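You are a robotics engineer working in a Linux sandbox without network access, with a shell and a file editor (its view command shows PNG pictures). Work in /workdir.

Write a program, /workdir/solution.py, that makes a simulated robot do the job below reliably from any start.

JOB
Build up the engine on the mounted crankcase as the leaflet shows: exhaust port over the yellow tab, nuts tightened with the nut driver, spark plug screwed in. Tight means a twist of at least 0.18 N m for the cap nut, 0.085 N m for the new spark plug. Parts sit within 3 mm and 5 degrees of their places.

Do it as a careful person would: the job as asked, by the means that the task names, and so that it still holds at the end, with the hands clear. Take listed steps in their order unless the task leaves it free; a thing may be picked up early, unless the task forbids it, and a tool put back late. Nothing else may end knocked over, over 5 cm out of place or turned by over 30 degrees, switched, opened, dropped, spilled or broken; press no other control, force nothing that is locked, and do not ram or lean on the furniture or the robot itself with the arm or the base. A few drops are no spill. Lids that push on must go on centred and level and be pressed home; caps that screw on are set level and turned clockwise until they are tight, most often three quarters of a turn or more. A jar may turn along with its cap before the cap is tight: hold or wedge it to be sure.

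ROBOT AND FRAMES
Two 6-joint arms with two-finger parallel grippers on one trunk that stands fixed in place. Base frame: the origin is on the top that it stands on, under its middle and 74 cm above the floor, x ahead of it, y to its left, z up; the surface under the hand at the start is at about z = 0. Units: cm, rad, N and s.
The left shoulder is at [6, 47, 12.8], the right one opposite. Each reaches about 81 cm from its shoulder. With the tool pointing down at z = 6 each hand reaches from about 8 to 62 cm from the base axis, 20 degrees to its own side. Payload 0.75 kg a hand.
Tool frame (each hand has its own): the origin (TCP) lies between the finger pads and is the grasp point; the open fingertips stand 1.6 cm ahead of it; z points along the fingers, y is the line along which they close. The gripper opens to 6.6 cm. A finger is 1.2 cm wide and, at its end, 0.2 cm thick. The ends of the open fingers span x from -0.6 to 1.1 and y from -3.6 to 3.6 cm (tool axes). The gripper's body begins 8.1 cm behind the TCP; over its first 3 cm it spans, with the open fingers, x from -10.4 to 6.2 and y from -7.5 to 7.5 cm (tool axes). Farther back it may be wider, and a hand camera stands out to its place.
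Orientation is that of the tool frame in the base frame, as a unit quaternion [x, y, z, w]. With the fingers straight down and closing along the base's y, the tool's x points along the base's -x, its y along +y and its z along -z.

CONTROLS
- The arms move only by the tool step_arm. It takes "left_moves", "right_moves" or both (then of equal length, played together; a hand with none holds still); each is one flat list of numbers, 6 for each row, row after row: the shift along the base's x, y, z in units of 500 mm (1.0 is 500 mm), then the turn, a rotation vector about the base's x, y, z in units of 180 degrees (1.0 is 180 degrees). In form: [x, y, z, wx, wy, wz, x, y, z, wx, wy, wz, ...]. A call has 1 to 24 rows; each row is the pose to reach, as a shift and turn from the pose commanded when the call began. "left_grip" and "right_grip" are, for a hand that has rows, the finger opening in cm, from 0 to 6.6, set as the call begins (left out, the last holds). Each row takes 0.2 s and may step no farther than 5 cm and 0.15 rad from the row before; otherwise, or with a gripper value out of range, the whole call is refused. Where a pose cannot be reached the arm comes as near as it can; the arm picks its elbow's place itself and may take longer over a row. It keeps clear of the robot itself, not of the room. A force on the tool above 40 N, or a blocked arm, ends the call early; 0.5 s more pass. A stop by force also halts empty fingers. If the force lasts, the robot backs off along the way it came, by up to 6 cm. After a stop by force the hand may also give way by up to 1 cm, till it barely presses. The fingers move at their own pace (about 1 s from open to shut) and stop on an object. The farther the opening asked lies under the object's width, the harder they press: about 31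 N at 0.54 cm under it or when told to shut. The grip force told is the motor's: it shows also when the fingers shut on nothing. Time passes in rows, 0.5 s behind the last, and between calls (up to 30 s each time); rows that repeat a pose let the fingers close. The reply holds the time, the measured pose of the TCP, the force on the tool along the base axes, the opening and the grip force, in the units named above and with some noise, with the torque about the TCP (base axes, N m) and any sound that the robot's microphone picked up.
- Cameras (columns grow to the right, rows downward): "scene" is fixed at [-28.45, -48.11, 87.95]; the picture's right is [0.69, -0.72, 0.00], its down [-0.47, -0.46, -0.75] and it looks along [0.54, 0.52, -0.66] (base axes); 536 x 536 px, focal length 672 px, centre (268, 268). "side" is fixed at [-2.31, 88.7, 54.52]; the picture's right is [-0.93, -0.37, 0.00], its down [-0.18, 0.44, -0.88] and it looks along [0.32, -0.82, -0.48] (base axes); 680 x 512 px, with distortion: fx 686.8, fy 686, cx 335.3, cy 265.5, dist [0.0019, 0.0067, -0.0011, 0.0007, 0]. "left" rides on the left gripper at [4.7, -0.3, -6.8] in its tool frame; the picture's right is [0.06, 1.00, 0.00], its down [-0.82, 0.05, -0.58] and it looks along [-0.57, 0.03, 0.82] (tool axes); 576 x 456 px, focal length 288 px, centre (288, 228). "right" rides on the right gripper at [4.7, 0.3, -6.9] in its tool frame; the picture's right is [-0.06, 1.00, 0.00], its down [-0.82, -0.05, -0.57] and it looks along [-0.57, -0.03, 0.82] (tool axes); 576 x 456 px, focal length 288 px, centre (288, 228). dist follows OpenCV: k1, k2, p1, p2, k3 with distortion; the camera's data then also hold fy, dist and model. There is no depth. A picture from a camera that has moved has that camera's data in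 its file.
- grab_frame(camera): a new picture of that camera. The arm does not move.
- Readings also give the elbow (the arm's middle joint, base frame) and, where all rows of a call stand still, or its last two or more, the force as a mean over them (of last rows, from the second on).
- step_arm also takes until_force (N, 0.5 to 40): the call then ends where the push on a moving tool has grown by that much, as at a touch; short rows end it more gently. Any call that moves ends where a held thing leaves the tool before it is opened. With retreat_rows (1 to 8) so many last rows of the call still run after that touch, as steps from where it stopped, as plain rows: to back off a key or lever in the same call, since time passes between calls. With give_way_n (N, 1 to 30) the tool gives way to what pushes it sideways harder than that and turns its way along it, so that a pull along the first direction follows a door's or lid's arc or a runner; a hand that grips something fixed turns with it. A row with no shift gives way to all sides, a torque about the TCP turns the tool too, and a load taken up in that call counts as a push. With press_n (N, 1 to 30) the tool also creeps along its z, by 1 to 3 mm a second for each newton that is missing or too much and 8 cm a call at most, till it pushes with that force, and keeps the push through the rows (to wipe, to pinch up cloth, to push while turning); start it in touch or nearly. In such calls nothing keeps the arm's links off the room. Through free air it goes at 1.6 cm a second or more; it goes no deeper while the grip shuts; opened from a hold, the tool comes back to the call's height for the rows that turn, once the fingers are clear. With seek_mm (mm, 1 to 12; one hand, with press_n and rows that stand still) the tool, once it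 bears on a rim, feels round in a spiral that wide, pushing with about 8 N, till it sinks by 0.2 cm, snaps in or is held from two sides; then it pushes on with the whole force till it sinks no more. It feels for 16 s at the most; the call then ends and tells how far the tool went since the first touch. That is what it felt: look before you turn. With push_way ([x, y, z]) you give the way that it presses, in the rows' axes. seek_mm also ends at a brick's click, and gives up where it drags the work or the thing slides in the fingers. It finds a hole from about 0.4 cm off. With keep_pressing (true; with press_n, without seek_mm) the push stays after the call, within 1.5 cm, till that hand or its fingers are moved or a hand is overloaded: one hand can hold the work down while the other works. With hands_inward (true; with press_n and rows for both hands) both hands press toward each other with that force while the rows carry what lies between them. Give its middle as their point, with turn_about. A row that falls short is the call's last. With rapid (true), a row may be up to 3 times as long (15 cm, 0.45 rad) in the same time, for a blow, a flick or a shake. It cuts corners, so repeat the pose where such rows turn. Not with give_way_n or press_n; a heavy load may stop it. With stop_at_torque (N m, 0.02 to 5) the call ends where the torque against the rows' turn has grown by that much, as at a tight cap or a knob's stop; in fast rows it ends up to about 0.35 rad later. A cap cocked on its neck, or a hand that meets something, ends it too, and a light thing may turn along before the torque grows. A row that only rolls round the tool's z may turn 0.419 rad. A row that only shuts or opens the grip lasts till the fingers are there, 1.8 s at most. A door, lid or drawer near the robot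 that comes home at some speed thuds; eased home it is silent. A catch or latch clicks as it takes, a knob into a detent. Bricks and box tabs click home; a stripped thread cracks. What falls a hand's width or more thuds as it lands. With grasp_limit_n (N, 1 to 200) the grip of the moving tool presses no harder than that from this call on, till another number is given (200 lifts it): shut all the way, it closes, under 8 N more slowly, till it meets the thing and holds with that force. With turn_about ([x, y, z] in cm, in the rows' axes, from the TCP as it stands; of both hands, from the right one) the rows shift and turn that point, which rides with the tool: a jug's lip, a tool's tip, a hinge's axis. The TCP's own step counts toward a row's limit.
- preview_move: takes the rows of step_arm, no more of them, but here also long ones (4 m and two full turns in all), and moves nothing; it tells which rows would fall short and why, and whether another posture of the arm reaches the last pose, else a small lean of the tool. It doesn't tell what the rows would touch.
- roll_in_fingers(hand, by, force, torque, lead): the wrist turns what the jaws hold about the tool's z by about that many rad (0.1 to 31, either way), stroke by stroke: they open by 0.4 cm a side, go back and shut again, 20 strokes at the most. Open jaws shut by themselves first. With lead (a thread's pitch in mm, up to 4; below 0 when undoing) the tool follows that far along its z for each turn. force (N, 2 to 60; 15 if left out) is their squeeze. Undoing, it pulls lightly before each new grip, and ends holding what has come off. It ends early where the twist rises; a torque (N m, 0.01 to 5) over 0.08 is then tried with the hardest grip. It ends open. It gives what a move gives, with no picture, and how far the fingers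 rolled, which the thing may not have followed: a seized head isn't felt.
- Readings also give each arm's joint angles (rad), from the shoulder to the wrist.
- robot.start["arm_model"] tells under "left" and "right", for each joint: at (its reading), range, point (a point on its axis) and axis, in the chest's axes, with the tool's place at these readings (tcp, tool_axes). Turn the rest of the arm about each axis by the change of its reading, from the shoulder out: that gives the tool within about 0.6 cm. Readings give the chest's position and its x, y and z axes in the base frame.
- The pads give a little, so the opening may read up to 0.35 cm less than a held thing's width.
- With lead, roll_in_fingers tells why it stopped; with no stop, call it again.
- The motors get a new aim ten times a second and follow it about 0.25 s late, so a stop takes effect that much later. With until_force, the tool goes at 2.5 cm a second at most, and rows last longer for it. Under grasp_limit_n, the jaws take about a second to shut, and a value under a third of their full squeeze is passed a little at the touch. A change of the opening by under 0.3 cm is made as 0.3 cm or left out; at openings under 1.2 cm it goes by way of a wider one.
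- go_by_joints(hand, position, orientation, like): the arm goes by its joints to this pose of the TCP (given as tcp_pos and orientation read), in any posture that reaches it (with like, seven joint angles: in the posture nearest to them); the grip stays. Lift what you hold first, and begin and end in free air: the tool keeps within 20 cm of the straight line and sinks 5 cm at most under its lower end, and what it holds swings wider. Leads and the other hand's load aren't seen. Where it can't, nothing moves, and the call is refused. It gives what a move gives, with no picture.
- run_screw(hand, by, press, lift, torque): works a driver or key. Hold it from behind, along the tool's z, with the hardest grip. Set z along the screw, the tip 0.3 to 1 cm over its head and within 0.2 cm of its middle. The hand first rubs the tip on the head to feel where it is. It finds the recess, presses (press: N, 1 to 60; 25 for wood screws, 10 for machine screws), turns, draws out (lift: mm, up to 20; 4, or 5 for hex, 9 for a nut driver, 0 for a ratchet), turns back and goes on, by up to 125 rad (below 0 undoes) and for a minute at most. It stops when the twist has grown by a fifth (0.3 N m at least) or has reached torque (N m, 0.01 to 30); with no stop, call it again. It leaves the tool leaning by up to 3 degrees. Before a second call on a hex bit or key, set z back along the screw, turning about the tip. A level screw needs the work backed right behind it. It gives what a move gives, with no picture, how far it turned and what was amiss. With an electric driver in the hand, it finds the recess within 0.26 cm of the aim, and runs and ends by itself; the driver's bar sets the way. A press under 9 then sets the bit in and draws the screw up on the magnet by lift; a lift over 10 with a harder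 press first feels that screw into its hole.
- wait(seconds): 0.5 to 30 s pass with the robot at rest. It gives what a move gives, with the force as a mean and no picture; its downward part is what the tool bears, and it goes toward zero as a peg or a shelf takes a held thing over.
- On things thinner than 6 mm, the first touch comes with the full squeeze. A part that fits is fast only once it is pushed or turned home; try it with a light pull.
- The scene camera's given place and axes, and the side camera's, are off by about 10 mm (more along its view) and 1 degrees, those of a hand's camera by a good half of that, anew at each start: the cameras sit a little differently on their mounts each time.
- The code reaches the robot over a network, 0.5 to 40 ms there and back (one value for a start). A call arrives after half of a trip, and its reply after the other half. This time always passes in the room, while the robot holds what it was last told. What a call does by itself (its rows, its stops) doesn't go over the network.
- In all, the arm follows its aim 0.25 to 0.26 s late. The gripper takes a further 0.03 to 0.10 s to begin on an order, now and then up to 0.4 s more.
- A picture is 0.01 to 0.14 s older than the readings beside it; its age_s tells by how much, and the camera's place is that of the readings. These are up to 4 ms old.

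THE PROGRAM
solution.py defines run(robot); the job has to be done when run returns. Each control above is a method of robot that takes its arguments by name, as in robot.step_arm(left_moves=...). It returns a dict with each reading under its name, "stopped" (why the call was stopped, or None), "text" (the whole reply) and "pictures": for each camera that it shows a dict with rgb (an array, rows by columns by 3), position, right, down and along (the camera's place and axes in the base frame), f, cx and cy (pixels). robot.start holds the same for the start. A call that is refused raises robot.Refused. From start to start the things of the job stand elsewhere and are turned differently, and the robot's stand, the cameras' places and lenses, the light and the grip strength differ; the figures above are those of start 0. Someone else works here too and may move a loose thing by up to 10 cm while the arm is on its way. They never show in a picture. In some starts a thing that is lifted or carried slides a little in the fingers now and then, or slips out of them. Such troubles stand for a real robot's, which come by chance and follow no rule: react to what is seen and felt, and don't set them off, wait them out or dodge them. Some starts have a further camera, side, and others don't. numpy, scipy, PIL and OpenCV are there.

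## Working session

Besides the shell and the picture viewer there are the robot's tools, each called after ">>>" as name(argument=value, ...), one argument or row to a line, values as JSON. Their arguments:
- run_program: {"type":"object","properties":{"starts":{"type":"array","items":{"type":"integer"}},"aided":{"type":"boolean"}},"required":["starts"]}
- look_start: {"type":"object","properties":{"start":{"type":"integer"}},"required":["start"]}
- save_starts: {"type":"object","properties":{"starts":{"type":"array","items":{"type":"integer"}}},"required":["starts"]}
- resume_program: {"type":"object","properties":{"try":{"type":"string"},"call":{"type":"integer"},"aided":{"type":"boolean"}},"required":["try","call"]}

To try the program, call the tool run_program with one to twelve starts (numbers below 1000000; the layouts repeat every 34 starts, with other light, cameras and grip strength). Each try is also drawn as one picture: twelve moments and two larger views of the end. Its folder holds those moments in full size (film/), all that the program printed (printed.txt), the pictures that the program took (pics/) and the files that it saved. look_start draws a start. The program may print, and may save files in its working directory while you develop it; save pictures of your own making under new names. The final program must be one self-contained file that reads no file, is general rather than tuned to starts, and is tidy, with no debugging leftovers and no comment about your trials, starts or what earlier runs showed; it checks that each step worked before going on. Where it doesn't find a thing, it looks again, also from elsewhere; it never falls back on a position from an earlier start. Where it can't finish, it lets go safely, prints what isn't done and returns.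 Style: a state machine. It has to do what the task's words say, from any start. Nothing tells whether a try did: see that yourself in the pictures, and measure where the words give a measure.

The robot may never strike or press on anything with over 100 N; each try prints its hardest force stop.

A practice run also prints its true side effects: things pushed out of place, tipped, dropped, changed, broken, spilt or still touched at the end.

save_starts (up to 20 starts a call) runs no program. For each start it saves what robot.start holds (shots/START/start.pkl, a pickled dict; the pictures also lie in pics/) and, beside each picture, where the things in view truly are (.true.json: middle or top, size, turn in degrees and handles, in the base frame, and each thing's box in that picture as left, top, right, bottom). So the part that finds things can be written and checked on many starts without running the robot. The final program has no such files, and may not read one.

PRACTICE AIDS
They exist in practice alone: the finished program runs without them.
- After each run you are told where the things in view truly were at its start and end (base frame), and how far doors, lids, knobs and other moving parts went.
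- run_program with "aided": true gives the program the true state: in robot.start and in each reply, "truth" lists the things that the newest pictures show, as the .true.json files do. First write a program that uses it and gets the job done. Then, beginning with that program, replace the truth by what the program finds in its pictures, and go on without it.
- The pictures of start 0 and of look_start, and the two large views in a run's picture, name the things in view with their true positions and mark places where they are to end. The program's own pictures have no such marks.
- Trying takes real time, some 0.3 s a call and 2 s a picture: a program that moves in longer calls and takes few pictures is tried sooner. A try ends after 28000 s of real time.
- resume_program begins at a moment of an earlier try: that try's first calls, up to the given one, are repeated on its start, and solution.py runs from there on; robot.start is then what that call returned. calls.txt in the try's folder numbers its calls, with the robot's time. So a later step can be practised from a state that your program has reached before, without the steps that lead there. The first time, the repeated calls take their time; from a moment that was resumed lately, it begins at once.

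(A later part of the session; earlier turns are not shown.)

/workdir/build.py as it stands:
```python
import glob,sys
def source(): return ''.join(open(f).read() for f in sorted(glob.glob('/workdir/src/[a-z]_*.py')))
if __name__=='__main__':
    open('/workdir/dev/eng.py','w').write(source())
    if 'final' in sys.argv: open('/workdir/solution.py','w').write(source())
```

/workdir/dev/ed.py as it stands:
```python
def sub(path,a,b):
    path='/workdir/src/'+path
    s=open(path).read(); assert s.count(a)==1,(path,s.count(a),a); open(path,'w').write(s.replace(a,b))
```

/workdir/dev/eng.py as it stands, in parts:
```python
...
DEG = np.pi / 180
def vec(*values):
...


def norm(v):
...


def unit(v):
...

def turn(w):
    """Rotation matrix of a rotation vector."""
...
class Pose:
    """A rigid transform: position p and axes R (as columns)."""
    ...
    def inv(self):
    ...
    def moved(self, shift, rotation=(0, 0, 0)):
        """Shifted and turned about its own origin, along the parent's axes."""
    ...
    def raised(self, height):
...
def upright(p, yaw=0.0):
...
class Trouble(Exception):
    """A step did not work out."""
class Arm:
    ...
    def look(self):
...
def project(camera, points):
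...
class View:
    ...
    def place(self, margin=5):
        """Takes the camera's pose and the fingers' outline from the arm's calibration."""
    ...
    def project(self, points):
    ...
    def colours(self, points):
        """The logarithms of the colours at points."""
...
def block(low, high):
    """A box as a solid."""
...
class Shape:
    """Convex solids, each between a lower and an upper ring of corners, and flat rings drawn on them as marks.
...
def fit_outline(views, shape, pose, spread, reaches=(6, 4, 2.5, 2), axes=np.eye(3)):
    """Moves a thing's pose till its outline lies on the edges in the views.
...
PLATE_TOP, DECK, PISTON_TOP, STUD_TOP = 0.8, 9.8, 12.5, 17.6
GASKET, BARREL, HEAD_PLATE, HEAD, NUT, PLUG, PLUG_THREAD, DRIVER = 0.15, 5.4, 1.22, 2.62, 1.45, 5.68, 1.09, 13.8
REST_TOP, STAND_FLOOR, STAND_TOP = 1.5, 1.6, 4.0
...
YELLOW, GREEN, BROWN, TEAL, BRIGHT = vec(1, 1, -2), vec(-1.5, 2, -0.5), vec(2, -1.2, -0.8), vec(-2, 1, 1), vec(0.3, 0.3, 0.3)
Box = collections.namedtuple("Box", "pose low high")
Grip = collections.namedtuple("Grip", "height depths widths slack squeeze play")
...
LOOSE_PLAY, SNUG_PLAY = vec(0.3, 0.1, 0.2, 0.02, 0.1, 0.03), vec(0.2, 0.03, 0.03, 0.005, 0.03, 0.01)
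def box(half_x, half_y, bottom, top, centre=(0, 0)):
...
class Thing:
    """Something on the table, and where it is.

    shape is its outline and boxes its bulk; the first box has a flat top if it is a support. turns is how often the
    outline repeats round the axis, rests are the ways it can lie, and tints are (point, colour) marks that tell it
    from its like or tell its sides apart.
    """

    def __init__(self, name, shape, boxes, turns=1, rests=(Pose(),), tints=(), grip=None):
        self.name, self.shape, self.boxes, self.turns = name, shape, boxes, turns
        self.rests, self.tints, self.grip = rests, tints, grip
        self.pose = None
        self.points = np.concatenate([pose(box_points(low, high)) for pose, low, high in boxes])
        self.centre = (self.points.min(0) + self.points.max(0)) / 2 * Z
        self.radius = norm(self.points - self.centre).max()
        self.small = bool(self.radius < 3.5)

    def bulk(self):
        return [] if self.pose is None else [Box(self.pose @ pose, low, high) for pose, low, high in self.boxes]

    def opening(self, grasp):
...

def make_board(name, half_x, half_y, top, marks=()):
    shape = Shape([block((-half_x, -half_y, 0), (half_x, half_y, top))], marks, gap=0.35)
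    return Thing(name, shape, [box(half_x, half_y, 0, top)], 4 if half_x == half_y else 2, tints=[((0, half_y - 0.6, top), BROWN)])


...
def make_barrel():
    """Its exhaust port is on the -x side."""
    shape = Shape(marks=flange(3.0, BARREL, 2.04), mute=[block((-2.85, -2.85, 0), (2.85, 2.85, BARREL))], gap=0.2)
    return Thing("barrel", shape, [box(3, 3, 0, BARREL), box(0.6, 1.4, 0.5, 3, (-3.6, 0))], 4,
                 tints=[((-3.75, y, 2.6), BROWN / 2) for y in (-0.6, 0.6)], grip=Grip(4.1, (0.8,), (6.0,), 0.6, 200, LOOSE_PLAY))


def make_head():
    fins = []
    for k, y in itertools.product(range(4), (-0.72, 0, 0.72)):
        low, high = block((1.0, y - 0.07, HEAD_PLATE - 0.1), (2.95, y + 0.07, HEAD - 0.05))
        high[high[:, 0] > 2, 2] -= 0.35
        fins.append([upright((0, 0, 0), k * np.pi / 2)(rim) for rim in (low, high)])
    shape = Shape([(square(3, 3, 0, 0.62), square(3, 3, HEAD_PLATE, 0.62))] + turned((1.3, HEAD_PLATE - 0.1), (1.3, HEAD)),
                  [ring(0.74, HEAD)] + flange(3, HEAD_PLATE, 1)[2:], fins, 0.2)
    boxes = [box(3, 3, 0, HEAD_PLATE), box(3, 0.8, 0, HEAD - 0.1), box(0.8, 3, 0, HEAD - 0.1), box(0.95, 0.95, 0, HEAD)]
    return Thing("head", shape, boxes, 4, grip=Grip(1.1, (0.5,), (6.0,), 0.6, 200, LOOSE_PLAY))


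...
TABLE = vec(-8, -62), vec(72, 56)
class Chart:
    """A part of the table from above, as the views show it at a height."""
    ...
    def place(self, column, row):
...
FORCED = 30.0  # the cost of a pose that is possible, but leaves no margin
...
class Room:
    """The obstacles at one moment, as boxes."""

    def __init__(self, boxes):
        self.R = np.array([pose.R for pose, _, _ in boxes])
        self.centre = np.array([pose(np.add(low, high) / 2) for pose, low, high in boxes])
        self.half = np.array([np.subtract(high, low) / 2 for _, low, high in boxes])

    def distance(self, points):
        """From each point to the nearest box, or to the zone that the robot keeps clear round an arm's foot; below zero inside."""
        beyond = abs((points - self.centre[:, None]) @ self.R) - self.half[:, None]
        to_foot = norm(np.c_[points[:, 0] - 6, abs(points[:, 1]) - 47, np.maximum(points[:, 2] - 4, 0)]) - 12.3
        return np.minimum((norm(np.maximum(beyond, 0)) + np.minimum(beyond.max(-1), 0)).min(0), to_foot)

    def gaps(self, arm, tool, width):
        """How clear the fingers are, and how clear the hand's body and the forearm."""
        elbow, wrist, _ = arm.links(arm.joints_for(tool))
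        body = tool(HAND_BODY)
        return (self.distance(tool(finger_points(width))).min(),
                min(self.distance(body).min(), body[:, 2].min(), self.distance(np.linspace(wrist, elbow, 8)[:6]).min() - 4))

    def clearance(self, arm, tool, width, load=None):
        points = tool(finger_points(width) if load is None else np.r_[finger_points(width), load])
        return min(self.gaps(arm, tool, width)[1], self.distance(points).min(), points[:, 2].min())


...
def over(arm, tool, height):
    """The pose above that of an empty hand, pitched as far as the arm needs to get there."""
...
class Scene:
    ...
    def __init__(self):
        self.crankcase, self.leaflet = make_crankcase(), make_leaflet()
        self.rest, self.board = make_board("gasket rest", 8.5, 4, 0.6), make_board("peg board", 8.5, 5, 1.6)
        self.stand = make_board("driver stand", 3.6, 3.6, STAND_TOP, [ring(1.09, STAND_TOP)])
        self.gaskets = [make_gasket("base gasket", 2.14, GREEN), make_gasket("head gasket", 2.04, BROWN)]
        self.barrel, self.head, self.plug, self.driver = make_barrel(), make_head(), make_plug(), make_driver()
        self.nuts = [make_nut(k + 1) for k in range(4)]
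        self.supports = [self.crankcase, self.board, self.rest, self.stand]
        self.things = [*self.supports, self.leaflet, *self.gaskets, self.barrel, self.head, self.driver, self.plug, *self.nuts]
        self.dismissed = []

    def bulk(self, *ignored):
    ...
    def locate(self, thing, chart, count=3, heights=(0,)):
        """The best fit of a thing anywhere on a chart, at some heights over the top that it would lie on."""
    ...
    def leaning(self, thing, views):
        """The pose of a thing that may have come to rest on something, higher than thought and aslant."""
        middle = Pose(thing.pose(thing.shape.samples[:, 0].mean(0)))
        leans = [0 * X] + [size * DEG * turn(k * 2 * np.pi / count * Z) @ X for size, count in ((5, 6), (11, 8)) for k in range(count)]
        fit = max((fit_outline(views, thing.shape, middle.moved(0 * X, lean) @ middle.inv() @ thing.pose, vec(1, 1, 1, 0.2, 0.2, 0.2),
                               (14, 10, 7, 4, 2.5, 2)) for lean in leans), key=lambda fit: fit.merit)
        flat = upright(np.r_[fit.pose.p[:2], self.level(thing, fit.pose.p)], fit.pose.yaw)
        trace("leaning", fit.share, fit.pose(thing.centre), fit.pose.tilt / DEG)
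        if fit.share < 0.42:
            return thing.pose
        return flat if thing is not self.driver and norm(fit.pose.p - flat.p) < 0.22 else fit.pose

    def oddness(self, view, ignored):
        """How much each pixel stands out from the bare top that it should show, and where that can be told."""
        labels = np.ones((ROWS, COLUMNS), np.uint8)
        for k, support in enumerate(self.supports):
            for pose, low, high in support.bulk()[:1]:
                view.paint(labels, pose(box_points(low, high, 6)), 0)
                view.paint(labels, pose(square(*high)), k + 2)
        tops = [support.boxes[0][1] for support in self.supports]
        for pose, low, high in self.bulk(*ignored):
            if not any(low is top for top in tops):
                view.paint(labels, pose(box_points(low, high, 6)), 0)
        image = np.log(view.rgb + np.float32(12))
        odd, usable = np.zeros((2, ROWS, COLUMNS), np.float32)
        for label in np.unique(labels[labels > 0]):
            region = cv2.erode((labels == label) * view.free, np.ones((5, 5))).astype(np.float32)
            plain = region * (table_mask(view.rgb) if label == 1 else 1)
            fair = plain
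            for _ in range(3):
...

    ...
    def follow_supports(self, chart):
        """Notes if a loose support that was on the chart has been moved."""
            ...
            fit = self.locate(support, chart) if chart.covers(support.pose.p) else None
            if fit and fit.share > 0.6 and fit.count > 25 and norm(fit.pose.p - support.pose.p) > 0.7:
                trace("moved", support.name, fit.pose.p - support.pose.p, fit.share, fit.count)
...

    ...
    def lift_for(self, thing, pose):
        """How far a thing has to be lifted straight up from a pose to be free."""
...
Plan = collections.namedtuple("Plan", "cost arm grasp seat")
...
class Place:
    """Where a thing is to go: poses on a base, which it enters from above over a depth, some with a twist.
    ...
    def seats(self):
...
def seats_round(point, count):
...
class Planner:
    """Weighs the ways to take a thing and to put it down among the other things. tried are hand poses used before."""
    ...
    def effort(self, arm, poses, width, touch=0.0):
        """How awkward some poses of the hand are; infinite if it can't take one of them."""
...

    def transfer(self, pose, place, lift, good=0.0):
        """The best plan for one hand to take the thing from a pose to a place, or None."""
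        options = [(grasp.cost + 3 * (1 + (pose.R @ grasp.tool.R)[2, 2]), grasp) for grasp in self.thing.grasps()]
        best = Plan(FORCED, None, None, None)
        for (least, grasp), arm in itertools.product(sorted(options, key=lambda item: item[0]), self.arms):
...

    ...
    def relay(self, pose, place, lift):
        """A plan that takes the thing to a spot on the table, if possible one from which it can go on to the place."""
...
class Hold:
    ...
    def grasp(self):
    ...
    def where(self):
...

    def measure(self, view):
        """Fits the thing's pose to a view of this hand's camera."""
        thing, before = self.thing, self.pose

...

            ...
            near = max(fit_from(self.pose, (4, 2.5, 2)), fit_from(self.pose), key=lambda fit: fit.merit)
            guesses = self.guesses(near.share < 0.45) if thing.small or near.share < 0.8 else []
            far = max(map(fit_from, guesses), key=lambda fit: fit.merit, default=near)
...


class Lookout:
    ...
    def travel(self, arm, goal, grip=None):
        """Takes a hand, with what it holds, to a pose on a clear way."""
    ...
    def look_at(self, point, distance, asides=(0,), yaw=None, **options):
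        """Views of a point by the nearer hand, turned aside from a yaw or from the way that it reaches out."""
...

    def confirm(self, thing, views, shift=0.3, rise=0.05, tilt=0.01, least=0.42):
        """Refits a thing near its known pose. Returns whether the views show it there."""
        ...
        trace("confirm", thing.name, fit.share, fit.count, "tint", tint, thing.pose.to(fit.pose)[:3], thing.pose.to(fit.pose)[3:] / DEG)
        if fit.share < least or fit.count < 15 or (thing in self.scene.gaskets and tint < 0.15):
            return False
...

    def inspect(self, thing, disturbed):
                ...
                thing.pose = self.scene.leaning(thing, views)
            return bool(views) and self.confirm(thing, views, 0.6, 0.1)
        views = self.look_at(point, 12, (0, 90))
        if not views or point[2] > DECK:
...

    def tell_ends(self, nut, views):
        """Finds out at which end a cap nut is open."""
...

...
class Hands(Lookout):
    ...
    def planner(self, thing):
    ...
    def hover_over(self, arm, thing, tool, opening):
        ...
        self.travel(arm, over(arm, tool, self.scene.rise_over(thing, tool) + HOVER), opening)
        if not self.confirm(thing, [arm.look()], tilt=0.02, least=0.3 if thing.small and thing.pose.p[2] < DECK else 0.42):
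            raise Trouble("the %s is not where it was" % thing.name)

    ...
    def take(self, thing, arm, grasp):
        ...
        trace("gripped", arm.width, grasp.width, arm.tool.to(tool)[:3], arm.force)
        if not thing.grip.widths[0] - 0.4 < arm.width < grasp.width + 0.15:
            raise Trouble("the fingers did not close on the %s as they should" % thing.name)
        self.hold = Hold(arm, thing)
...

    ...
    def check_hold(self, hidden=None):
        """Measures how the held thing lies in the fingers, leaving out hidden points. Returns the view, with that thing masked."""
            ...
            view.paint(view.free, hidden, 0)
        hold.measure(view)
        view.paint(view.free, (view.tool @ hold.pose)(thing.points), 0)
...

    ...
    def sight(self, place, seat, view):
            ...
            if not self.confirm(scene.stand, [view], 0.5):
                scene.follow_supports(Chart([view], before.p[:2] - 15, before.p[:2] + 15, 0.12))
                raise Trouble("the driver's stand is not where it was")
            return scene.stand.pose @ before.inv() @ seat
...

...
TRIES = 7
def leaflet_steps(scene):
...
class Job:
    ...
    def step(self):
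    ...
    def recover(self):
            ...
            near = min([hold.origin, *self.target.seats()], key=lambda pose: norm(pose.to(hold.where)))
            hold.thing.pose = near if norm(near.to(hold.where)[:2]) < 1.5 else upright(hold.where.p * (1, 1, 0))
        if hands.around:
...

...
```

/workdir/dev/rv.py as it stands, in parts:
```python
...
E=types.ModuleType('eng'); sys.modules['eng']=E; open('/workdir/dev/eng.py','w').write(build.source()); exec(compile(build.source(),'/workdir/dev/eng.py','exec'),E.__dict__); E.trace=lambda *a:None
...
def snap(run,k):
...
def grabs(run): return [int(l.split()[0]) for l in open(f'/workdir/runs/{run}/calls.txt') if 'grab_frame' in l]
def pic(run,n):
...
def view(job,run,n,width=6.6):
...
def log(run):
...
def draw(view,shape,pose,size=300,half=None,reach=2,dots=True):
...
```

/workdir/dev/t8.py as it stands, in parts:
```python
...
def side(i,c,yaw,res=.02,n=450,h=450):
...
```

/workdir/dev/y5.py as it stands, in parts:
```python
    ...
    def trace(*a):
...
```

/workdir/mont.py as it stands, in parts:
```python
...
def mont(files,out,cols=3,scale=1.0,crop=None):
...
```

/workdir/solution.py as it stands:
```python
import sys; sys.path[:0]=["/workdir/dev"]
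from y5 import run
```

```bash
cd /workdir/dev; cat > t5.py <<'EOF'
from rv import *
run='022_start14'; g=grabs(run)
mont([pic(run,min(g,key=lambda k:abs(k-n)))[1]['rgb'][...,::-1].copy() for n in (653,670,679,694,723,758)],'/workdir/view/a.png',3,.8)
EOF
python3 t5.py; cd ..; grep -h -A1 "in hand" runs/022_start*/log.txt | grep -B1 "stands in" | grep -v "^--" | paste - - | awk '{$1=$1};1' | cut -c1-190 | head -40
```

```text
[870 1519s] in hand [ 0.07 -0.01 -0.18] [-0.03 1.1 -0.06] 0.642 183.064 2.89 [870 1519s] stands in [ 0.2 -0.28 -0.15] [-1.25 -0.92 0.14]
[963 1676s] in hand [ 0.01 -0.03 -0.14] [ 0.16 1.4 -0.17] 0.72 200.055 2.89 [963 1676s] stands in [ 0.11 0.14 -0. ] [ 1.5 -1.25 -0.27]
[1049 1924s] in hand [ 0.2 -0.01 -0.03] [ 0.02 1.71 -0.17] 0.425 63.312 2.54 [1049 1924s] stands in [ 0.1 -0.16 -0.17] [-1.2 -0.96 0.06]
[470 847s] in hand [ 0.56 -0.04 -0.03] [0.18 2.7 0.02] 0.865 212.785 2.54 [470 847s] stands in [-0.52 -0.25 0.05] [-1. 2.55 0.12]
[688 1626s] in hand [-0.11 -0.08 -0.01] [ 0.6 -0.79 -0.06] 0.982 81.508 2.52 [688 1626s] stands in [-0.2 -0.05 0. ] [-0.12 1.1 -0.02]
[584 1016s] in hand [ 0.01 0.02 -0.09] [-0.04 0.87 0.17] 0.713 199.682 2.91 [584 1016s] stands in [-0.19 0.06 -0.08] [ 0.53 1.23 -0.15]
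[670 1292s] in hand [-3.63 0.08 0.23] [ -0.67 -29.3 -0.53] 0.713 52.02 2.53 [670 1292s] stands in [-0.55 3.43 0.81] [28.86 4.29 1.15]
[779 1442s] in hand [-0.09 -0.01 0. ] [ 0.11 -0.75 -0.06] 0.693 47.102 2.53 [779 1442s] stands in [ 0. -0.12 0.01] [-0.5 0.39 -0.2 ]
[479 811s] in hand [ 0.06 -0. -0.12] [0.11 1.23 0.05] 0.847 226.044 2.9 [479 811s] stands in [ 0.1 -0.16 -0.08] [-1.36 -0.4 -0.29]
[541 963s] in hand [-0.25 0.01 -0.02] [-0.06 -2.15 -0.14] 0.477 38.601 2.53 [541 963s] stands in [-0.1 0.18 0.08] [2.07 0.09 0.29]
[473 764s] in hand [ 0.04 -0.04 -0.08] [ 0.2 0.81 -0.22] 0.791 230.272 2.9 [473 764s] stands in [-0.12 -0.03 -0.05] [-0.76 0.81 -0.08]
[537 924s] in hand [-0.06 0.04 0.02] [-0.26 -0.5 0.15] 0.662 88.664 2.54 [537 924s] stands in [-0.09 -0.02 0.01] [ 0.21 0.26 -0.01]
[545 887s] in hand [ 0.02 0.05 -0.05] [-0.05 0.64 0.37] 0.78 254.323 2.92 [545 887s] stands in [-0.11 0.04 -0.09] [ 0.45 0.72 -0.31]
[634 1151s] in hand [-0.01 0.05 -0.01] [-0.33 -0. 0.08] 0.648 95.215 2.52 [634 1151s] stands in [ 0.1 -0.11 -0.02] [-0.2 0.37 0.13]
[565 994s] in hand [-0.02 0.05 -0. ] [-0.27 -0.07 -0.03] 0.852 181.571 2.53 [565 994s] stands in [-0.09 0.08 -0.02] [0.14 0.22 0.11]
[639 1160s] in hand [ 0.02 -0.06 -0. ] [ 0.57 0.2 -0.46] 0.908 29.962 2.53 [639 1160s] stands in [-0.18 0.04 0.28] [-0.2 0.55 0.42]
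[497 815s] in hand [ 0.05 0.03 -0.02] [-0.17 0.31 0.15] 0.658 179.012 2.53 [497 815s] stands in [-0.14 -0.03 0.02] [ 0.09 0.6 -0.11]
[559 960s] in hand [-0.04 -0.03 0.01] [ 0.19 -0.24 -0.36] 0.614 96.379 2.53 [559 960s] stands in [-0.03 -0.01 -0.03] [ 0.19 -0.18 0.34]
[488 805s] in hand [ 0.04 0.03 -0.01] [-0.22 0.25 0.12] 0.654 175.376 2.54 [488 805s] stands in [-0. -0.07 -0.06] [-0.46 0.2 -0.17]
[556 960s] in hand [-0.12 0.02 0.01] [-0.04 -0.9 0.39] 0.601 91.343 2.54 [556 960s] stands in [ 0.1 -0.01 0.01] [ 0.42 0.42 -0.71]
[553 917s] in hand [ 0.01 -0.01 -0.03] [ 0.19 -0.17 0.63] 0.614 162.668 2.52 [553 917s] stands in [-0.06 0.02 0.16] [ 0.35 0.07 -0.84]
[615 1074s] in hand [-0.02 0. 0.01] [-0.01 -0.14 0.11] 0.643 98.414 2.52 [615 1074s] stands in [-0.02 -0.07 -0.01] [-0.11 -0.18 -0.06]
```

View /workdir/view/a.png

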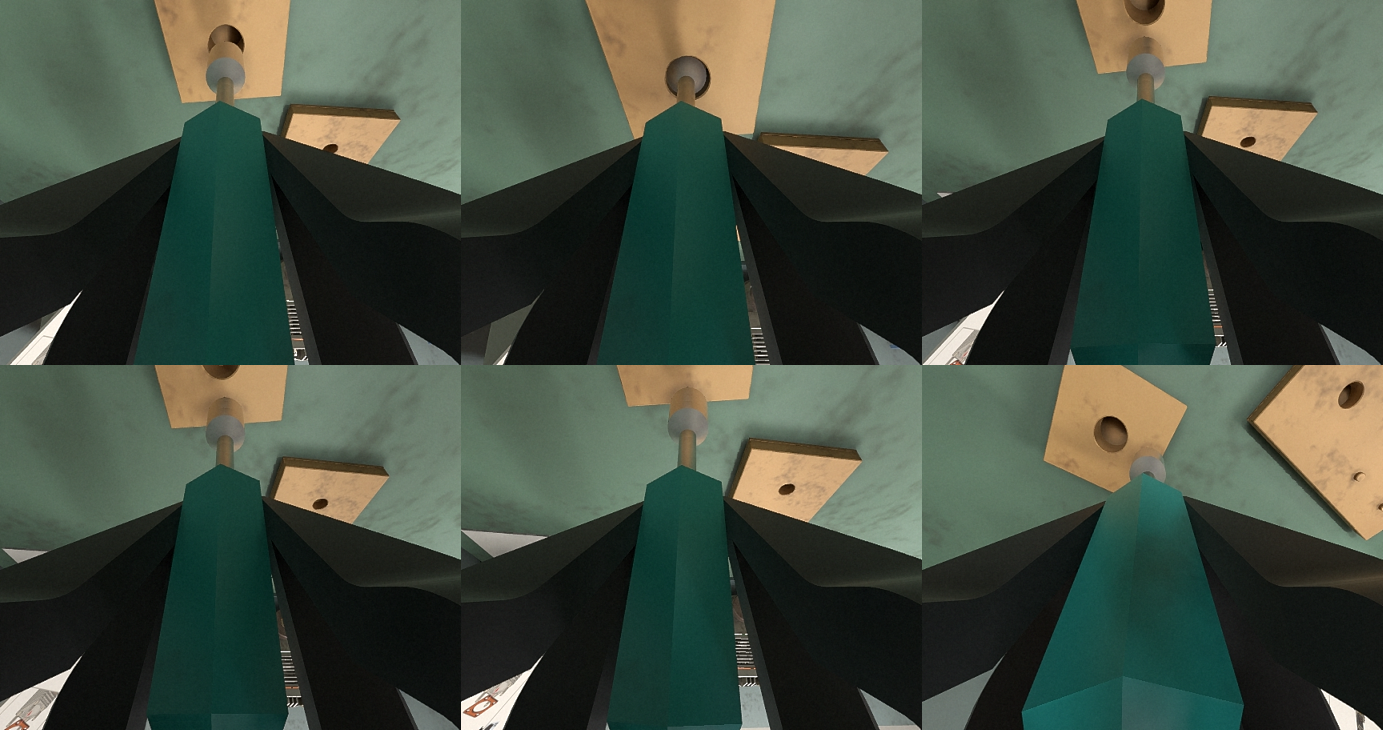

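```bash
cd /workdir; grep -h "confirm driver stand" runs/020_start*/log.txt runs/022_start*/log.txt | awk '{print $6,$7}' | sort -n | tr '\n' ';'; echo; grep -H "moved" runs/02*_start*/log.txt | cut -c6-120; cd dev; cat > t5.py <<'EOF'
from rv import *
run='022_start31'; g=grabs(run)
ns=[n for n in g if 100<n<260]
L={n:s for n,s in log(run) if s.startswith('==')}; print([(n,s) for n,s in L.items() if n<260 and 'find' in s])
mont([pic(run,min(g,key=lambda k:abs(k-n)))[1]['rgb'][...,::-1].copy() for n in (103,105,107)]+[pic('022_start26',n)[1]['rgb'][...,::-1].copy() for n in [k for k in grabs('022_start26') if 238<k<262][:3]],'/workdir/view/a.png',3,.8)
EOF
python3 t5.py
```

```text
0.331 13.59;0.333 13.64;0.372 36.125;0.448 21.078;0.554 23.801;0.56 20.711;0.842 48.847;0.901 100.0;0.929 63.185;0.935 78.543;0.947 76.704;0.956 72.69;0.985 89.622;0.991 111.0;0.995 46.759;1.0 105.0;1.0 42.0;1.0 46.0;1.0 46.0;1.0 46.98;1.0 47.0;1.0 49.0;1.0 50.0;1.0 50.0;1.0 50.0;1.0 51.0;1.0 51.0;1.0 51.0;1.0 51.0;1.0 52.0;1.0 53.0;1.0 83.0;1.0 94.0;
022_start14/log.txt:[723 1364s] moved peg board [-3.46 -3.53  0.01] 0.627 81.571
022_start14/log.txt:[758 1416s] moved driver stand [ 0.55 -2.66  0.06] 1.0 91.0
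022_start5/log.txt:[267 490s] moved gasket rest [ 0.48 -0.74 -0.09] 0.804 277.518
022_start5/log.txt:[354 631s] moved gasket rest [-0.52  0.76  0.1 ] 0.841 1002.896
[(74, '== find fit the base gasket'), (90, '== find fit the base gasket'), (115, '== find fit the base gasket'), (137, '== find fit the base gasket'), (144, '== find fit the barrel'), (162, '== find fit the barrel'), (208, '== find fit the head gasket'), (226, '== find fit the head gasket'), (255, '== find fit the head')]
```

View /workdir/view/a.png

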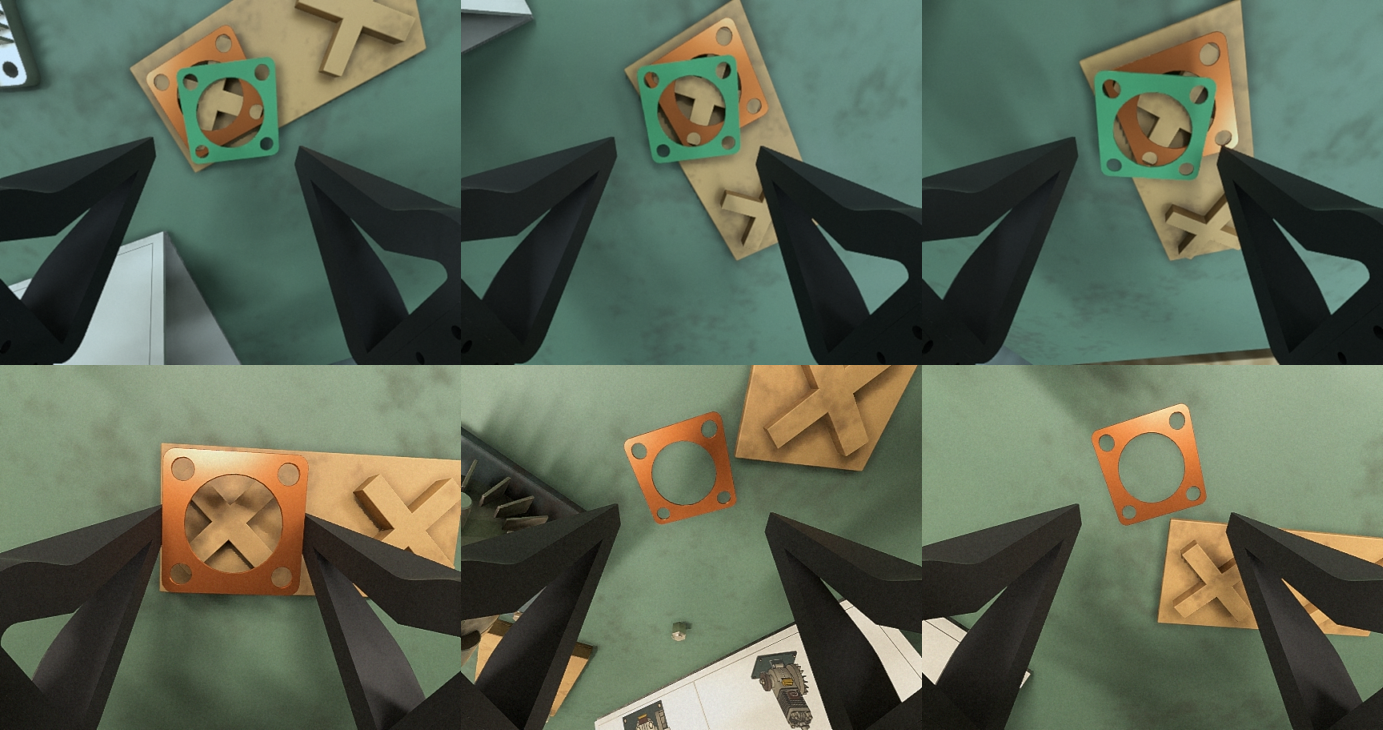

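```bash
cd /workdir; for s in 12 14; do echo "--- $s"; awk '/== find screw in/,0' runs/022_start$s/log.txt | grep -v -E " miss |anchor|look$|sound|truth|lead |tighten |stroke |located" | cut -c1-150 | head -52; done
```

```text
--- 12
[691 1631s] == find screw in the spark plug
[700 1648s] == decide screw in the spark plug
[700 1648s] off seat [-11.31  -3.61 -16.38] [-86.08  26.57  -3.54]
[700 1648s] == take screw in the spark plug
[700 1648s] plan right 3.61 2.2 0.9 tilts 14.937 15.0 False
[704 1660s] confirm spark plug 0.718 203.788 tint 1.0 [ 0.03 -0.02  0.03] [-0.08  0.14  0.33]
[709 1666s] gripped 2.05 2.2 [0.08 0.08 0.12] [ 0.2 -1.4  5.5]
[711 1667s] in hand [ 0.02  0.01 -0.03] [0.05 0.11 0.27] 0.743 137.504 2.05
[711 1667s] == put screw in the spark plug
[711 1667s] carry 1.806
[712 1668s] XDROP spark plug row 2 of 5 [14.79 -7.83  9.23] 90.32
[714 1671s] TROUBLE the right arm was stopped on its way
[714 1671s] == recover screw in the spark plug
[717 1674s] == find screw in the spark plug
[724 1685s] == decide screw in the spark plug
[724 1685s] off seat [ -8.69  -6.76 -16.37] [-88.25  18.03   5.22]
[724 1685s] == take screw in the spark plug
[724 1685s] plan right 3.064 2.2 0.9 tilts 14.973 15.0 False
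[728 1698s] confirm spark plug 0.772 219.296 tint 1.0 [0.03 0.   0.02] [-0.28  0.18  0.41]
[732 1703s] gripped 2.05 2.2 [-0.02  0.12  0.08] [-0.2  1.1  7.8]
[734 1704s] in hand [ 0.02  0.01 -0.03] [0.11 1.74 0.16] 0.731 136.607 2.05
[734 1704s] == put screw in the spark plug
[734 1704s] carry 1.725
[738 1712s] in hand [ 0.1  -0.02  0.  ] [-28.99   0.18   7.48] 0.729 118.802 1.79
[738 1712s] TROUBLE the spark plug can't be put in its place as it is held
[738 1712s] == recover screw in the spark plug
[742 1714s] in hand [-0.01 -0.01  0.04] [ 0.05 -0.34 -0.16] 0.716 118.134 1.79
[742 1714s] == set_down screw in the spark plug
[742 1714s] == put screw in the spark plug
[742 1714s] carry 0.0
[744 1717s] in hand [-0.02 -0.    0.03] [ 0.   -0.05  0.02] 0.708 117.479 1.79
[747 1720s] probe [-0.    0.02 -0.22] asked -0.15 [0.9 2.4 4. ]
[747 1720s] released [-0.    0.02 -0.22]
[749 1724s] == find screw in the spark plug
[755 1734s] == decide screw in the spark plug
[755 1734s] off seat [-17.71  -8.58 -16.38] [ 1.28 90.01 -1.48]
[755 1734s] == take screw in the spark plug
[755 1734s] plan right 2.416 2.2 0.9 tilts 30.013 60.0 True
[758 1739s] confirm spark plug 0.76 209.858 tint -0.101 [ 0.06 -0.01  0.05] [-0.24 -0.55 -0.3 ]
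[762 1744s] gripped 2.05 2.2 [ 0.05 -0.09  0.02] [-0.7 -0.7  6.1]
[764 1745s] in hand [ 0.03 -0.01  0.02] [ 0.16 -0.58  0.33] 0.705 141.768 2.05
[764 1745s] == put screw in the spark plug
[764 1745s] carry 1.016
[769 1757s] in hand [-0.18 -0.01  0.15] [-0.03 -1.31 -0.03] 0.476 83.285 1.81
[769 1757s] head [0.01 0.06 0.02] -0.17 0.824 62.66
[772 1760s] probe [0.08 0.04 0.54] asked 0.05 [ 0.9 -2.8  7.9]
[773 1762s] carry 1.056
[775 1763s] in hand [ 0.41 -0.05 -0.08] [0.36 2.13 0.82] 0.631 107.262 1.79
[775 1763s] head [0.04 0.09 0.01] -0.165 0.815 70.064
[780 1769s] probe [-0.    0.11  0.87] asked 0.05 [ 3.2 -3.6 12.8]
[781 1770s] carry 0.991
[783 1772s] in hand [-0.03  0.01  0.03] [-0.12 -0.48 -0.26] 0.663 113.966 1.79
--- 14
[782 1449s] == find screw in the spark plug
[790 1463s] == decide screw in the spark plug
[790 1463s] off seat [ -8.49 -11.51 -16.44] [89.92 -5.25 -5.47]
[790 1463s] == take screw in the spark plug
[790 1463s] plan right 2.485 2.2 0.9 tilts 15.026 75.0 True
[793 1469s] confirm spark plug 0.699 183.882 tint -0.173 [ 0.01 -0.01  0.02] [-0.64  0.01 -0.18]
[797 1474s] gripped 2.05 2.2 [ 0.03 -0.02  0.01] [ 0.7 -0.2 10.3]
[799 1475s] in hand [ 0.07 -0.   -0.03] [0.02 0.48 0.22] 0.675 145.706 2.05
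[799 1475s] == put screw in the spark plug
[799 1475s] carry 1.459
[800 1476s] XDROP spark plug row 1 of 21 [23.3  -9.81  3.14] 87.146
[802 1479s] TROUBLE the right arm was stopped on its way
[802 1479s] == recover screw in the spark plug
[806 1484s] == find screw in the spark plug
[811 1490s] == decide screw in the spark plug
[811 1490s] off seat [-10.87 -11.73 -16.4 ] [90.02 -0.3  -0.52]
[811 1490s] == take screw in the spark plug
[811 1490s] plan right 2.485 2.2 0.9 tilts 15.018 75.0 True
[814 1496s] confirm spark plug 0.712 187.868 tint -0.116 [ 0.01 -0.02 -0.01] [-0.84 -0.16  0.04]
[820 1502s] gripped 2.05 2.2 [ 0.07 -0.07  0.  ] [-0.6 -0.7  6.7]
[822 1504s] in hand [ 0.07  0.02 -0.04] [-0.01  0.23 -0.49] 0.722 156.034 2.05
[822 1504s] == put screw in the spark plug
[822 1504s] carry 1.468
[823 1507s]   > step_arm {} | stopped in row 8 (right hand): the held thing left the tool; the commanded pose is now the measured one | stopped in row
[823 1507s] TROUBLE the right arm was stopped on its way
[823 1507s] == recover screw in the spark plug
[827 1512s] == find screw in the spark plug
[833 1520s] == decide screw in the spark plug
[833 1520s] off seat [-10.2  -14.   -16.37] [77.75 45.26  0.12]
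[833 1520s] == take screw in the spark plug
[833 1520s] plan right 2.301 2.2 0.9 tilts 29.967 60.0 True
[836 1526s] confirm spark plug 0.778 165.695 tint -0.181 [ 0.08 -0.16 -0.05] [-0.38 -0.35  0.1 ]
[840 1530s] gripped 2.05 2.2 [-0.06 -0.01  0.03] [1.1 0.8 7.3]
[842 1532s] in hand [ 0.05 -0.01 -0.05] [ 0.15 -0.2   0.25] 0.65 133.221 2.05
[842 1532s] == put screw in the spark plug
[842 1532s] carry 1.008
[846 1539s] in hand [ 0.02  0.   -0.02] [0.01 0.28 0.06] 0.697 140.835 2.05
[846 1539s] head [ 0.03  0.05 -0.04] -0.836 0.744 70.723
[850 1544s] probe [-0.06 -0.02  0.12] asked 0.05 [-2.   3.4  7.1]
[851 1544s] probe [-0.05 -0.02  0.13] asked -0.15 [-3.4  0.5  7. ]
[851 1544s] released [-0.05 -0.02  0.13]
[854 1549s] confirm spark plug 0.86 214.148 tint 0.043 [-0.03  0.04  0.21] [ 0.02 -0.47 -0.45]
[854 1549s] == decide screw in the spark plug
[854 1549s] off seat [-0.03  0.04  0.21] [ 0.02 -0.47 -1.24]
[854 1549s] == screw screw in the spark plug
[858 1560s] confirm spark plug 0.824 191.103 tint 0.38 [0.03 0.02 0.01] [-0.28  0.02 -0.56]
[858 1560s] standing [-0.    0.06  0.73] 0.519 left 320.0 0.0
[862 1566s]    regain [ 0.   -0.62  1.26  0.   -0.82  0.  ]
[873 1617s]   > step_arm {'grasp_limit_n': 12, 'stop_at_torque': 0.051000000000000004, 'rapid': True, 'left_grip': 0.0} | stopped in row 6 (left hand)
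[881 1625s] tight after 1240.658
[885 1631s] confirm spark plug 0.813 209.013 tint 0.307 [0.05 0.01 0.34] [-0.73 -1.17  6.9 ]
[885 1631s] == decide screw in the spark plug
```

```bash
cd /workdir; cat dev/ed.py; cat > /tmp/e1.py <<'EOF'
import sys; sys.path.insert(0,'/workdir/dev')
from ed import sub
F='/workdir/src/'
import glob
def f(k): return glob.glob(F+k+'_*.py')[0]
# things
sub(f('f'),'''    from its like or tell its sides apart.
    """

    def __init__(self, name, shape, boxes, turns=1, rests=(Pose(),), tints=(), grip=None):
        self.name, self.shape, self.boxes, self.turns = name, shape, boxes, turns
        self.rests, self.tints, self.grip = rests, tints, grip
''','''    from its like or tell its sides apart. least is the share of its outline that a close view has to bear out.
    """

    def __init__(self, name, shape, boxes, turns=1, rests=(Pose(),), tints=(), grip=None, least=0.42):
        self.name, self.shape, self.boxes, self.turns = name, shape, boxes, turns
        self.rests, self.tints, self.grip, self.least = rests, tints, grip, least
''')
sub(f('f'),'''def make_board(name, half_x, half_y, top, marks=()):
    shape = Shape([block((-half_x, -half_y, 0), (half_x, half_y, top))], marks, gap=0.35)
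    return Thing(name, shape, [box(half_x, half_y, 0, top)], 4 if half_x == half_y else 2, tints=[((0, half_y - 0.6, top), BROWN)])
''','''def make_board(name, half_x, half_y, top, marks=(), ribs=()):
    shape = Shape([block((-half_x, -half_y, 0), (half_x, half_y, top))], marks, gap=0.35)
    return Thing(name, shape, [box(half_x, half_y, 0, top), *ribs], 4 if half_x == half_y else 2,
                 tints=[((0, half_y - 0.6, top), BROWN)], least=0.7)


def make_gasket_rest():
    """Each gasket lies on a cross of ribs."""
    return make_board("gasket rest", 8.5, 4, 0.6, ribs=[Box(upright((x, 0, 0), yaw * DEG), (-3.1, -0.55, 0), (3.1, 0.55, REST_TOP))
                                                        for x in (-4.8, 4.8) for yaw in (-45, 45)])
''')
sub(f('f'),'''    return Thing("barrel", shape, [box(3, 3, 0, BARREL), box(0.6, 1.4, 0.5, 3, (-3.6, 0))], 4,
                 tints=[((-3.75, y, 2.6), BROWN / 2) for y in (-0.6, 0.6)], grip=Grip(4.1, (0.8,), (6.0,), 0.6, 200, LOOSE_PLAY))
''','''    return Thing("barrel", shape, [box(3, 3, 0, BARREL), box(0.6, 1.4, 0.5, 3, (-3.6, 0))], 4, least=0.65,
                 tints=[((-3.75, y, 2.6), BROWN / 2) for y in (-0.6, 0.6)], grip=Grip(4.1, (0.8,), (6.0,), 0.6, 200, LOOSE_PLAY))
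''')
sub(f('f'),'grip=Grip(1.1, (0.5,), (6.0,), 0.6, 200, LOOSE_PLAY))','grip=Grip(1.1, (0.5,), (6.0,), 0.6, 200, LOOSE_PLAY), least=0.55)')
sub(f('i'),'make_board("gasket rest", 8.5, 4, 0.6), make_board','make_gasket_rest(), make_board')
# room
sub(f('h'),'''    """The obstacles at one moment, as boxes."""

    def __init__(self, boxes):
''','''    """The obstacles at one moment, as boxes; thin ones are thickened downward, lest a finger pass through them."""

    def __init__(self, boxes):
        boxes = [(pose, np.minimum(low, np.subtract(high, 0.7)), high) for pose, low, high in boxes]
''')
# scene
sub(f('i'),'''        middle = Pose(thing.pose(thing.shape.samples[:, 0].mean(0)))
        leans = [0 * X] + [size * DEG * turn(k * 2 * np.pi / count * Z) @ X for size, count in ((5, 6), (11, 8)) for k in range(count)]
        fit = max((fit_outline(views, thing.shape, middle.moved(0 * X, lean) @ middle.inv() @ thing.pose, vec(1, 1, 1, 0.2, 0.2, 0.2),
                               (14, 10, 7, 4, 2.5, 2)) for lean in leans), key=lambda fit: fit.merit)
''','''        middle, lowest = Pose(thing.pose(thing.shape.samples[:, 0].mean(0))), thing.pose(thing.points)[:, 2].min()
        guesses = [thing.pose] + [middle.moved(0 * X, size * DEG * turn(k * np.pi / 4 * Z) @ X) @ middle.inv() @ thing.pose
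                                  for size in (5, 11, 19) for k in range(8)]
        guesses += [guess.raised(lowest - guess(thing.points)[:, 2].min()) for guess in guesses[9:]]
        fit = max((fit_outline(views, thing.shape, guess, vec(1, 1, 1, 0.2, 0.2, 0.2), (14, 10, 7, 4, 2.5, 2)) for guess in guesses),
                  key=lambda fit: fit.merit)
''')
sub(f('i'),'''        if fit.share < 0.42:
            return thing.pose
''','''        if fit.share < thing.least:
            return thing.pose
''')
sub(f('i'),'''    def oddness(self''','''    def port_shows(self, pose, views):
        """Whether the barrel is browner than its fins where a pose has its port; None if no view shows that side."""
        spots = np.array([(-3.3, y, z) for y in (-0.9, -0.3, 0.3, 0.9) for z in (2.3, 2.7)])
        port, fins, room = pose(spots), pose(spots * (0.9, 1, 0) + 4.4 * Z), Room(self.bulk(self.barrel))
        seen = [np.median(view.colours(port) @ BROWN) - np.median(view.colours(fins) @ BROWN) for view in views
                if unit(view.camera.p - port[2]) @ pose.R[:, 0] < -0.25 and view.shows(view.project(np.r_[port, fins])).all()
                and room.distance(np.linspace(port.mean(0), view.camera.p, 40)).min() > 0.3]
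        trace("port", pose.yaw / DEG, np.array(seen))
        return max(seen) > 0.2 if seen else None

    def oddness(self''')
sub(f('i'),"if fit and fit.share > 0.6 and fit.count > 25","if fit and fit.share > support.least and fit.count > 25")
# planner
sub(f('j'),'''    def transfer(self, pose, place, lift, good=0.0):
        """The best plan for one hand to take the thing from a pose to a place, or None."""
''','''    def transfer(self, pose, place, lift, good=0.0, limit=FORCED):
        """The best plan for one hand to take the thing from a pose to a place, or None. The search ends at a good cost."""
''')
sub(f('j'),'best = Plan(FORCED, None, None, None)','best = Plan(limit, None, None, None)')
# lookout
sub(f('k'),'''    def measure(self, view):
        """Fits the thing's pose to a view of this hand's camera."""''','''    def measure(self, view, enough):
        """Fits the thing's pose to a view of this hand's camera. Unless enough of its outline is found, it may have slid far."""''')
sub(f('k'),'if thing.small or near.share < 0.8 else []','if thing.small or near.share < enough else []')
sub(f('k'),'tilt=0.01, least=0.42):','tilt=0.01, least=None):')
sub(f('k'),'if fit.share < least or fit.count < 15 or (thing in self.scene.gaskets and tint < 0.15):','if fit.share < (least or thing.least) or fit.count < 15 or (thing in self.scene.gaskets and tint < 0.35):')
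sub(f('k'),'''            return bool(views) and self.confirm(thing, views, 0.6, 0.1)
        views = self.look_at(point, 12, (0, 90))''','''            return bool(views) and self.confirm(thing, views, 0.6, 0.1) and (thing is not self.scene.barrel or self.find_port(views))
        views = self.look_at(point, 12, (0, 90))''')
sub(f('k'),'''    def tell_ends(self''','''    def find_port(self, views):
        """Finds the side of the barrel that has the exhaust port, by seeing it there or by not seeing it elsewhere."""
        barrel, unseen = self.scene.barrel, []
        for pose in [barrel.pose @ spin for spin in seats_round(0 * Z, 4)]:
            if self.scene.port_shows(pose, views) is None:
                views = views + self.look_at(pose((-4.3, 0, 3.2)), 14, yaw=pose.yaw, pitches=(-15, -5, -25), turns=(0, 20, -20, 40, -40))
            shows = self.scene.port_shows(pose, views)
            if shows:
                barrel.pose = pose
                return True
            unseen += [pose] * (shows is None)
        barrel.pose = unseen[0] if unseen else barrel.pose
        return bool(unseen)

    def tell_ends(self''')
# hands
sub(f('l'),"least=0.3 if thing.small and thing.pose.p[2] < DECK else 0.42)","least=0.3 if thing.small and thing.pose.p[2] < DECK else None)")
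sub(f('l'),'''        if not thing.grip.widths[0] - 0.4 < arm.width < grasp.width + 0.15:
''','''        if thing.small and arm.width < 0.3:
            self.scene.dismissed.append(thing.pose(thing.centre))
        if not thing.grip.widths[0] - 0.4 < arm.width < grasp.width + 0.15:
''')
sub(f('l'),"hold.measure(view)","hold.measure(view, 0.8 if hidden is None else 0.35)")
sub(f('l'),'''                scene.follow_supports(Chart([view], before.p[:2] - 15, before.p[:2] + 15, 0.12))
''','''                self.travel(view.arm, over(view.arm, view.arm.tool, 9))
                scene.follow_supports(Chart([view, self.check_hold()], before.p[:2] - 15, before.p[:2] + 15, 0.12))
''')
# job
sub(f('m'),"else upright(hold.where.p * (1, 1, 0))","else upright(hold.where.p * (1, 1, 0), hold.where.yaw)")
EOF
python3 /tmp/e1.py && python3 build.py
```

```text
def sub(path,a,b):
    path='/workdir/src/'+path
    s=open(path).read(); assert s.count(a)==1,(path,s.count(a),a); open(path,'w').write(s.replace(a,b))Traceback (most recent call last):
  File "/tmp/e1.py", line 7, in <module>
    sub(f('f'),'''    from its like or tell its sides apart.
    ~~~^^^^^^^^^^^^^^^^^^^^^^^^^^^^^^^^^^^^^^^^^^^^^^^^^^^^^
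        """
        ^^^
    ...<9 lines>...
            self.rests, self.tints, self.grip, self.least = rests, tints, grip, least
            ^^^^^^^^^^^^^^^^^^^^^^^^^^^^^^^^^^^^^^^^^^^^^^^^^^^^^^^^^^^^^^^^^^^^^^^^^
    ''')
    ^^^^
  File "/workdir/dev/ed.py", line 3, in sub
    s=open(path).read(); assert s.count(a)==1,(path,s.count(a),a); open(path,'w').write(s.replace(a,b))
      ~~~~^^^^^^
FileNotFoundError: [Errno 2] No such file or directory: '/workdir/src//workdir/src/f_things.py'
```

```bash
cd /workdir; sed -i "s|def f(k): return glob.glob(F+k+'_\*.py')\[0\]|def f(k): return glob.glob(F+k+'_*.py')[0].split('/')[-1]|" /tmp/e1.py; cat >> /tmp/e1.py <<'EOF'
sub(f('j'),'''        self.arms, self.thing, self.tried, self.known = arms, thing, tried, {}
''','''        self.arms, self.thing, self.tried, self.known = arms, thing, tried, {}
        self.touch = 0.1 if thing in scene.gaskets else 0.0
''')
sub(f('j'),"self.effort(arm, poses, self.thing.opening(grasp))\n\n    def putting","self.effort(arm, poses, self.thing.opening(grasp), self.touch)\n\n    def putting")
sub(f('k'),'''        views = self.look_at(point, 12, (0, 90))
        if not views or''','''        if any(norm((point - place)[:2]) < 0.5 for place in self.scene.dismissed):
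            return False
        views = self.look_at(point, 12, (0, 90))
        if not views or''')
sub(f('m'),'''        self.failures, self.tight, self.hands.tried = 0, False, []
''','''        self.failures, self.tight, self.hands.tried, self.scene.dismissed = 0, False, [], []
''')
sub(f('m'),'''            plan = planner.relay(thing.pose, place, lift) if self.failures < TRIES else None
            if plan is None:
                raise Trouble("no hand can take the %s as it lies" % thing.name)
            self.target = Place(None, [plan.seat])
''','''            plan = planner.relay(thing.pose, place, lift) if self.failures < TRIES else None
            self.target = Place(None, [plan.seat]) if plan else place
            plan = plan or planner.transfer(thing.pose, place, lift, limit=2 * FORCED)
        if plan is None:
            raise Trouble("no hand can take the %s as it lies" % thing.name)
''')
sub(f('m'),'''        return self.decide if self.hands.confirm(self.step.thing, [arm.look()], 0.2, 0.3, 0.03) else self.find
''','''        """A look by the hand that has just let go. The barrel needs more, since its port doesn't show from above."""
        thing = self.step.thing
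        seen = thing is not self.scene.barrel and self.hands.confirm(thing, [arm.look()], 0.2, 0.3, 0.03)
        return self.decide if seen else self.find
''')
EOF
python3 /tmp/e1.py && python3 build.py; cd dev; cat > t6.py <<'EOF'
from rv import *
E.trace=print
run='022_start5'; job=snap(run,0); sc=job.scene; V=[view(job,run,n) for n in (559,561)]
d=sc.driver
ch=Chart([view(job,run,n) for n in grabs(run) if 520<n<=557],*TABLE,.14)
d.pose=sc.locate(d,ch).pose; t0=time.time(); d.pose=sc.leaning(d,V); print(time.time()-t0, d.pose.p,d.pose(d.centre))
print(job.hands.confirm(d,V,.6,.1))
S=leaflet_steps(sc); sc.nuts[0].pose=S[4].place.seats()[0]; P=Planner(sc,job.hands.arms,d,[]); lift=max(sc.lift_for(d,d.pose),1); print(lift,P.transfer(d.pose,S[8].place,lift),P.relay(d.pose,S[8].place,lift))
mont([draw(v,d.shape,d.pose,500) for v in V],'/workdir/view/a.png',2)
EOF
python3 t6.py
```

```text
located nut driver 0.8196798615314081 0.4326425130767872
leaning 0.6514207720756531 [ 31.74 -45.55   3.31] 108.53954162524808
1.6913514137268066 [ 38.26 -46.12   5.51] [ 31.74 -45.55   3.31]
confirm nut driver 0.649152934551239 517.3748779296875 tint 1.0 [ 0. -0.  0.] [-0. -0. -0.]
True
2.128542258665922 None None
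```

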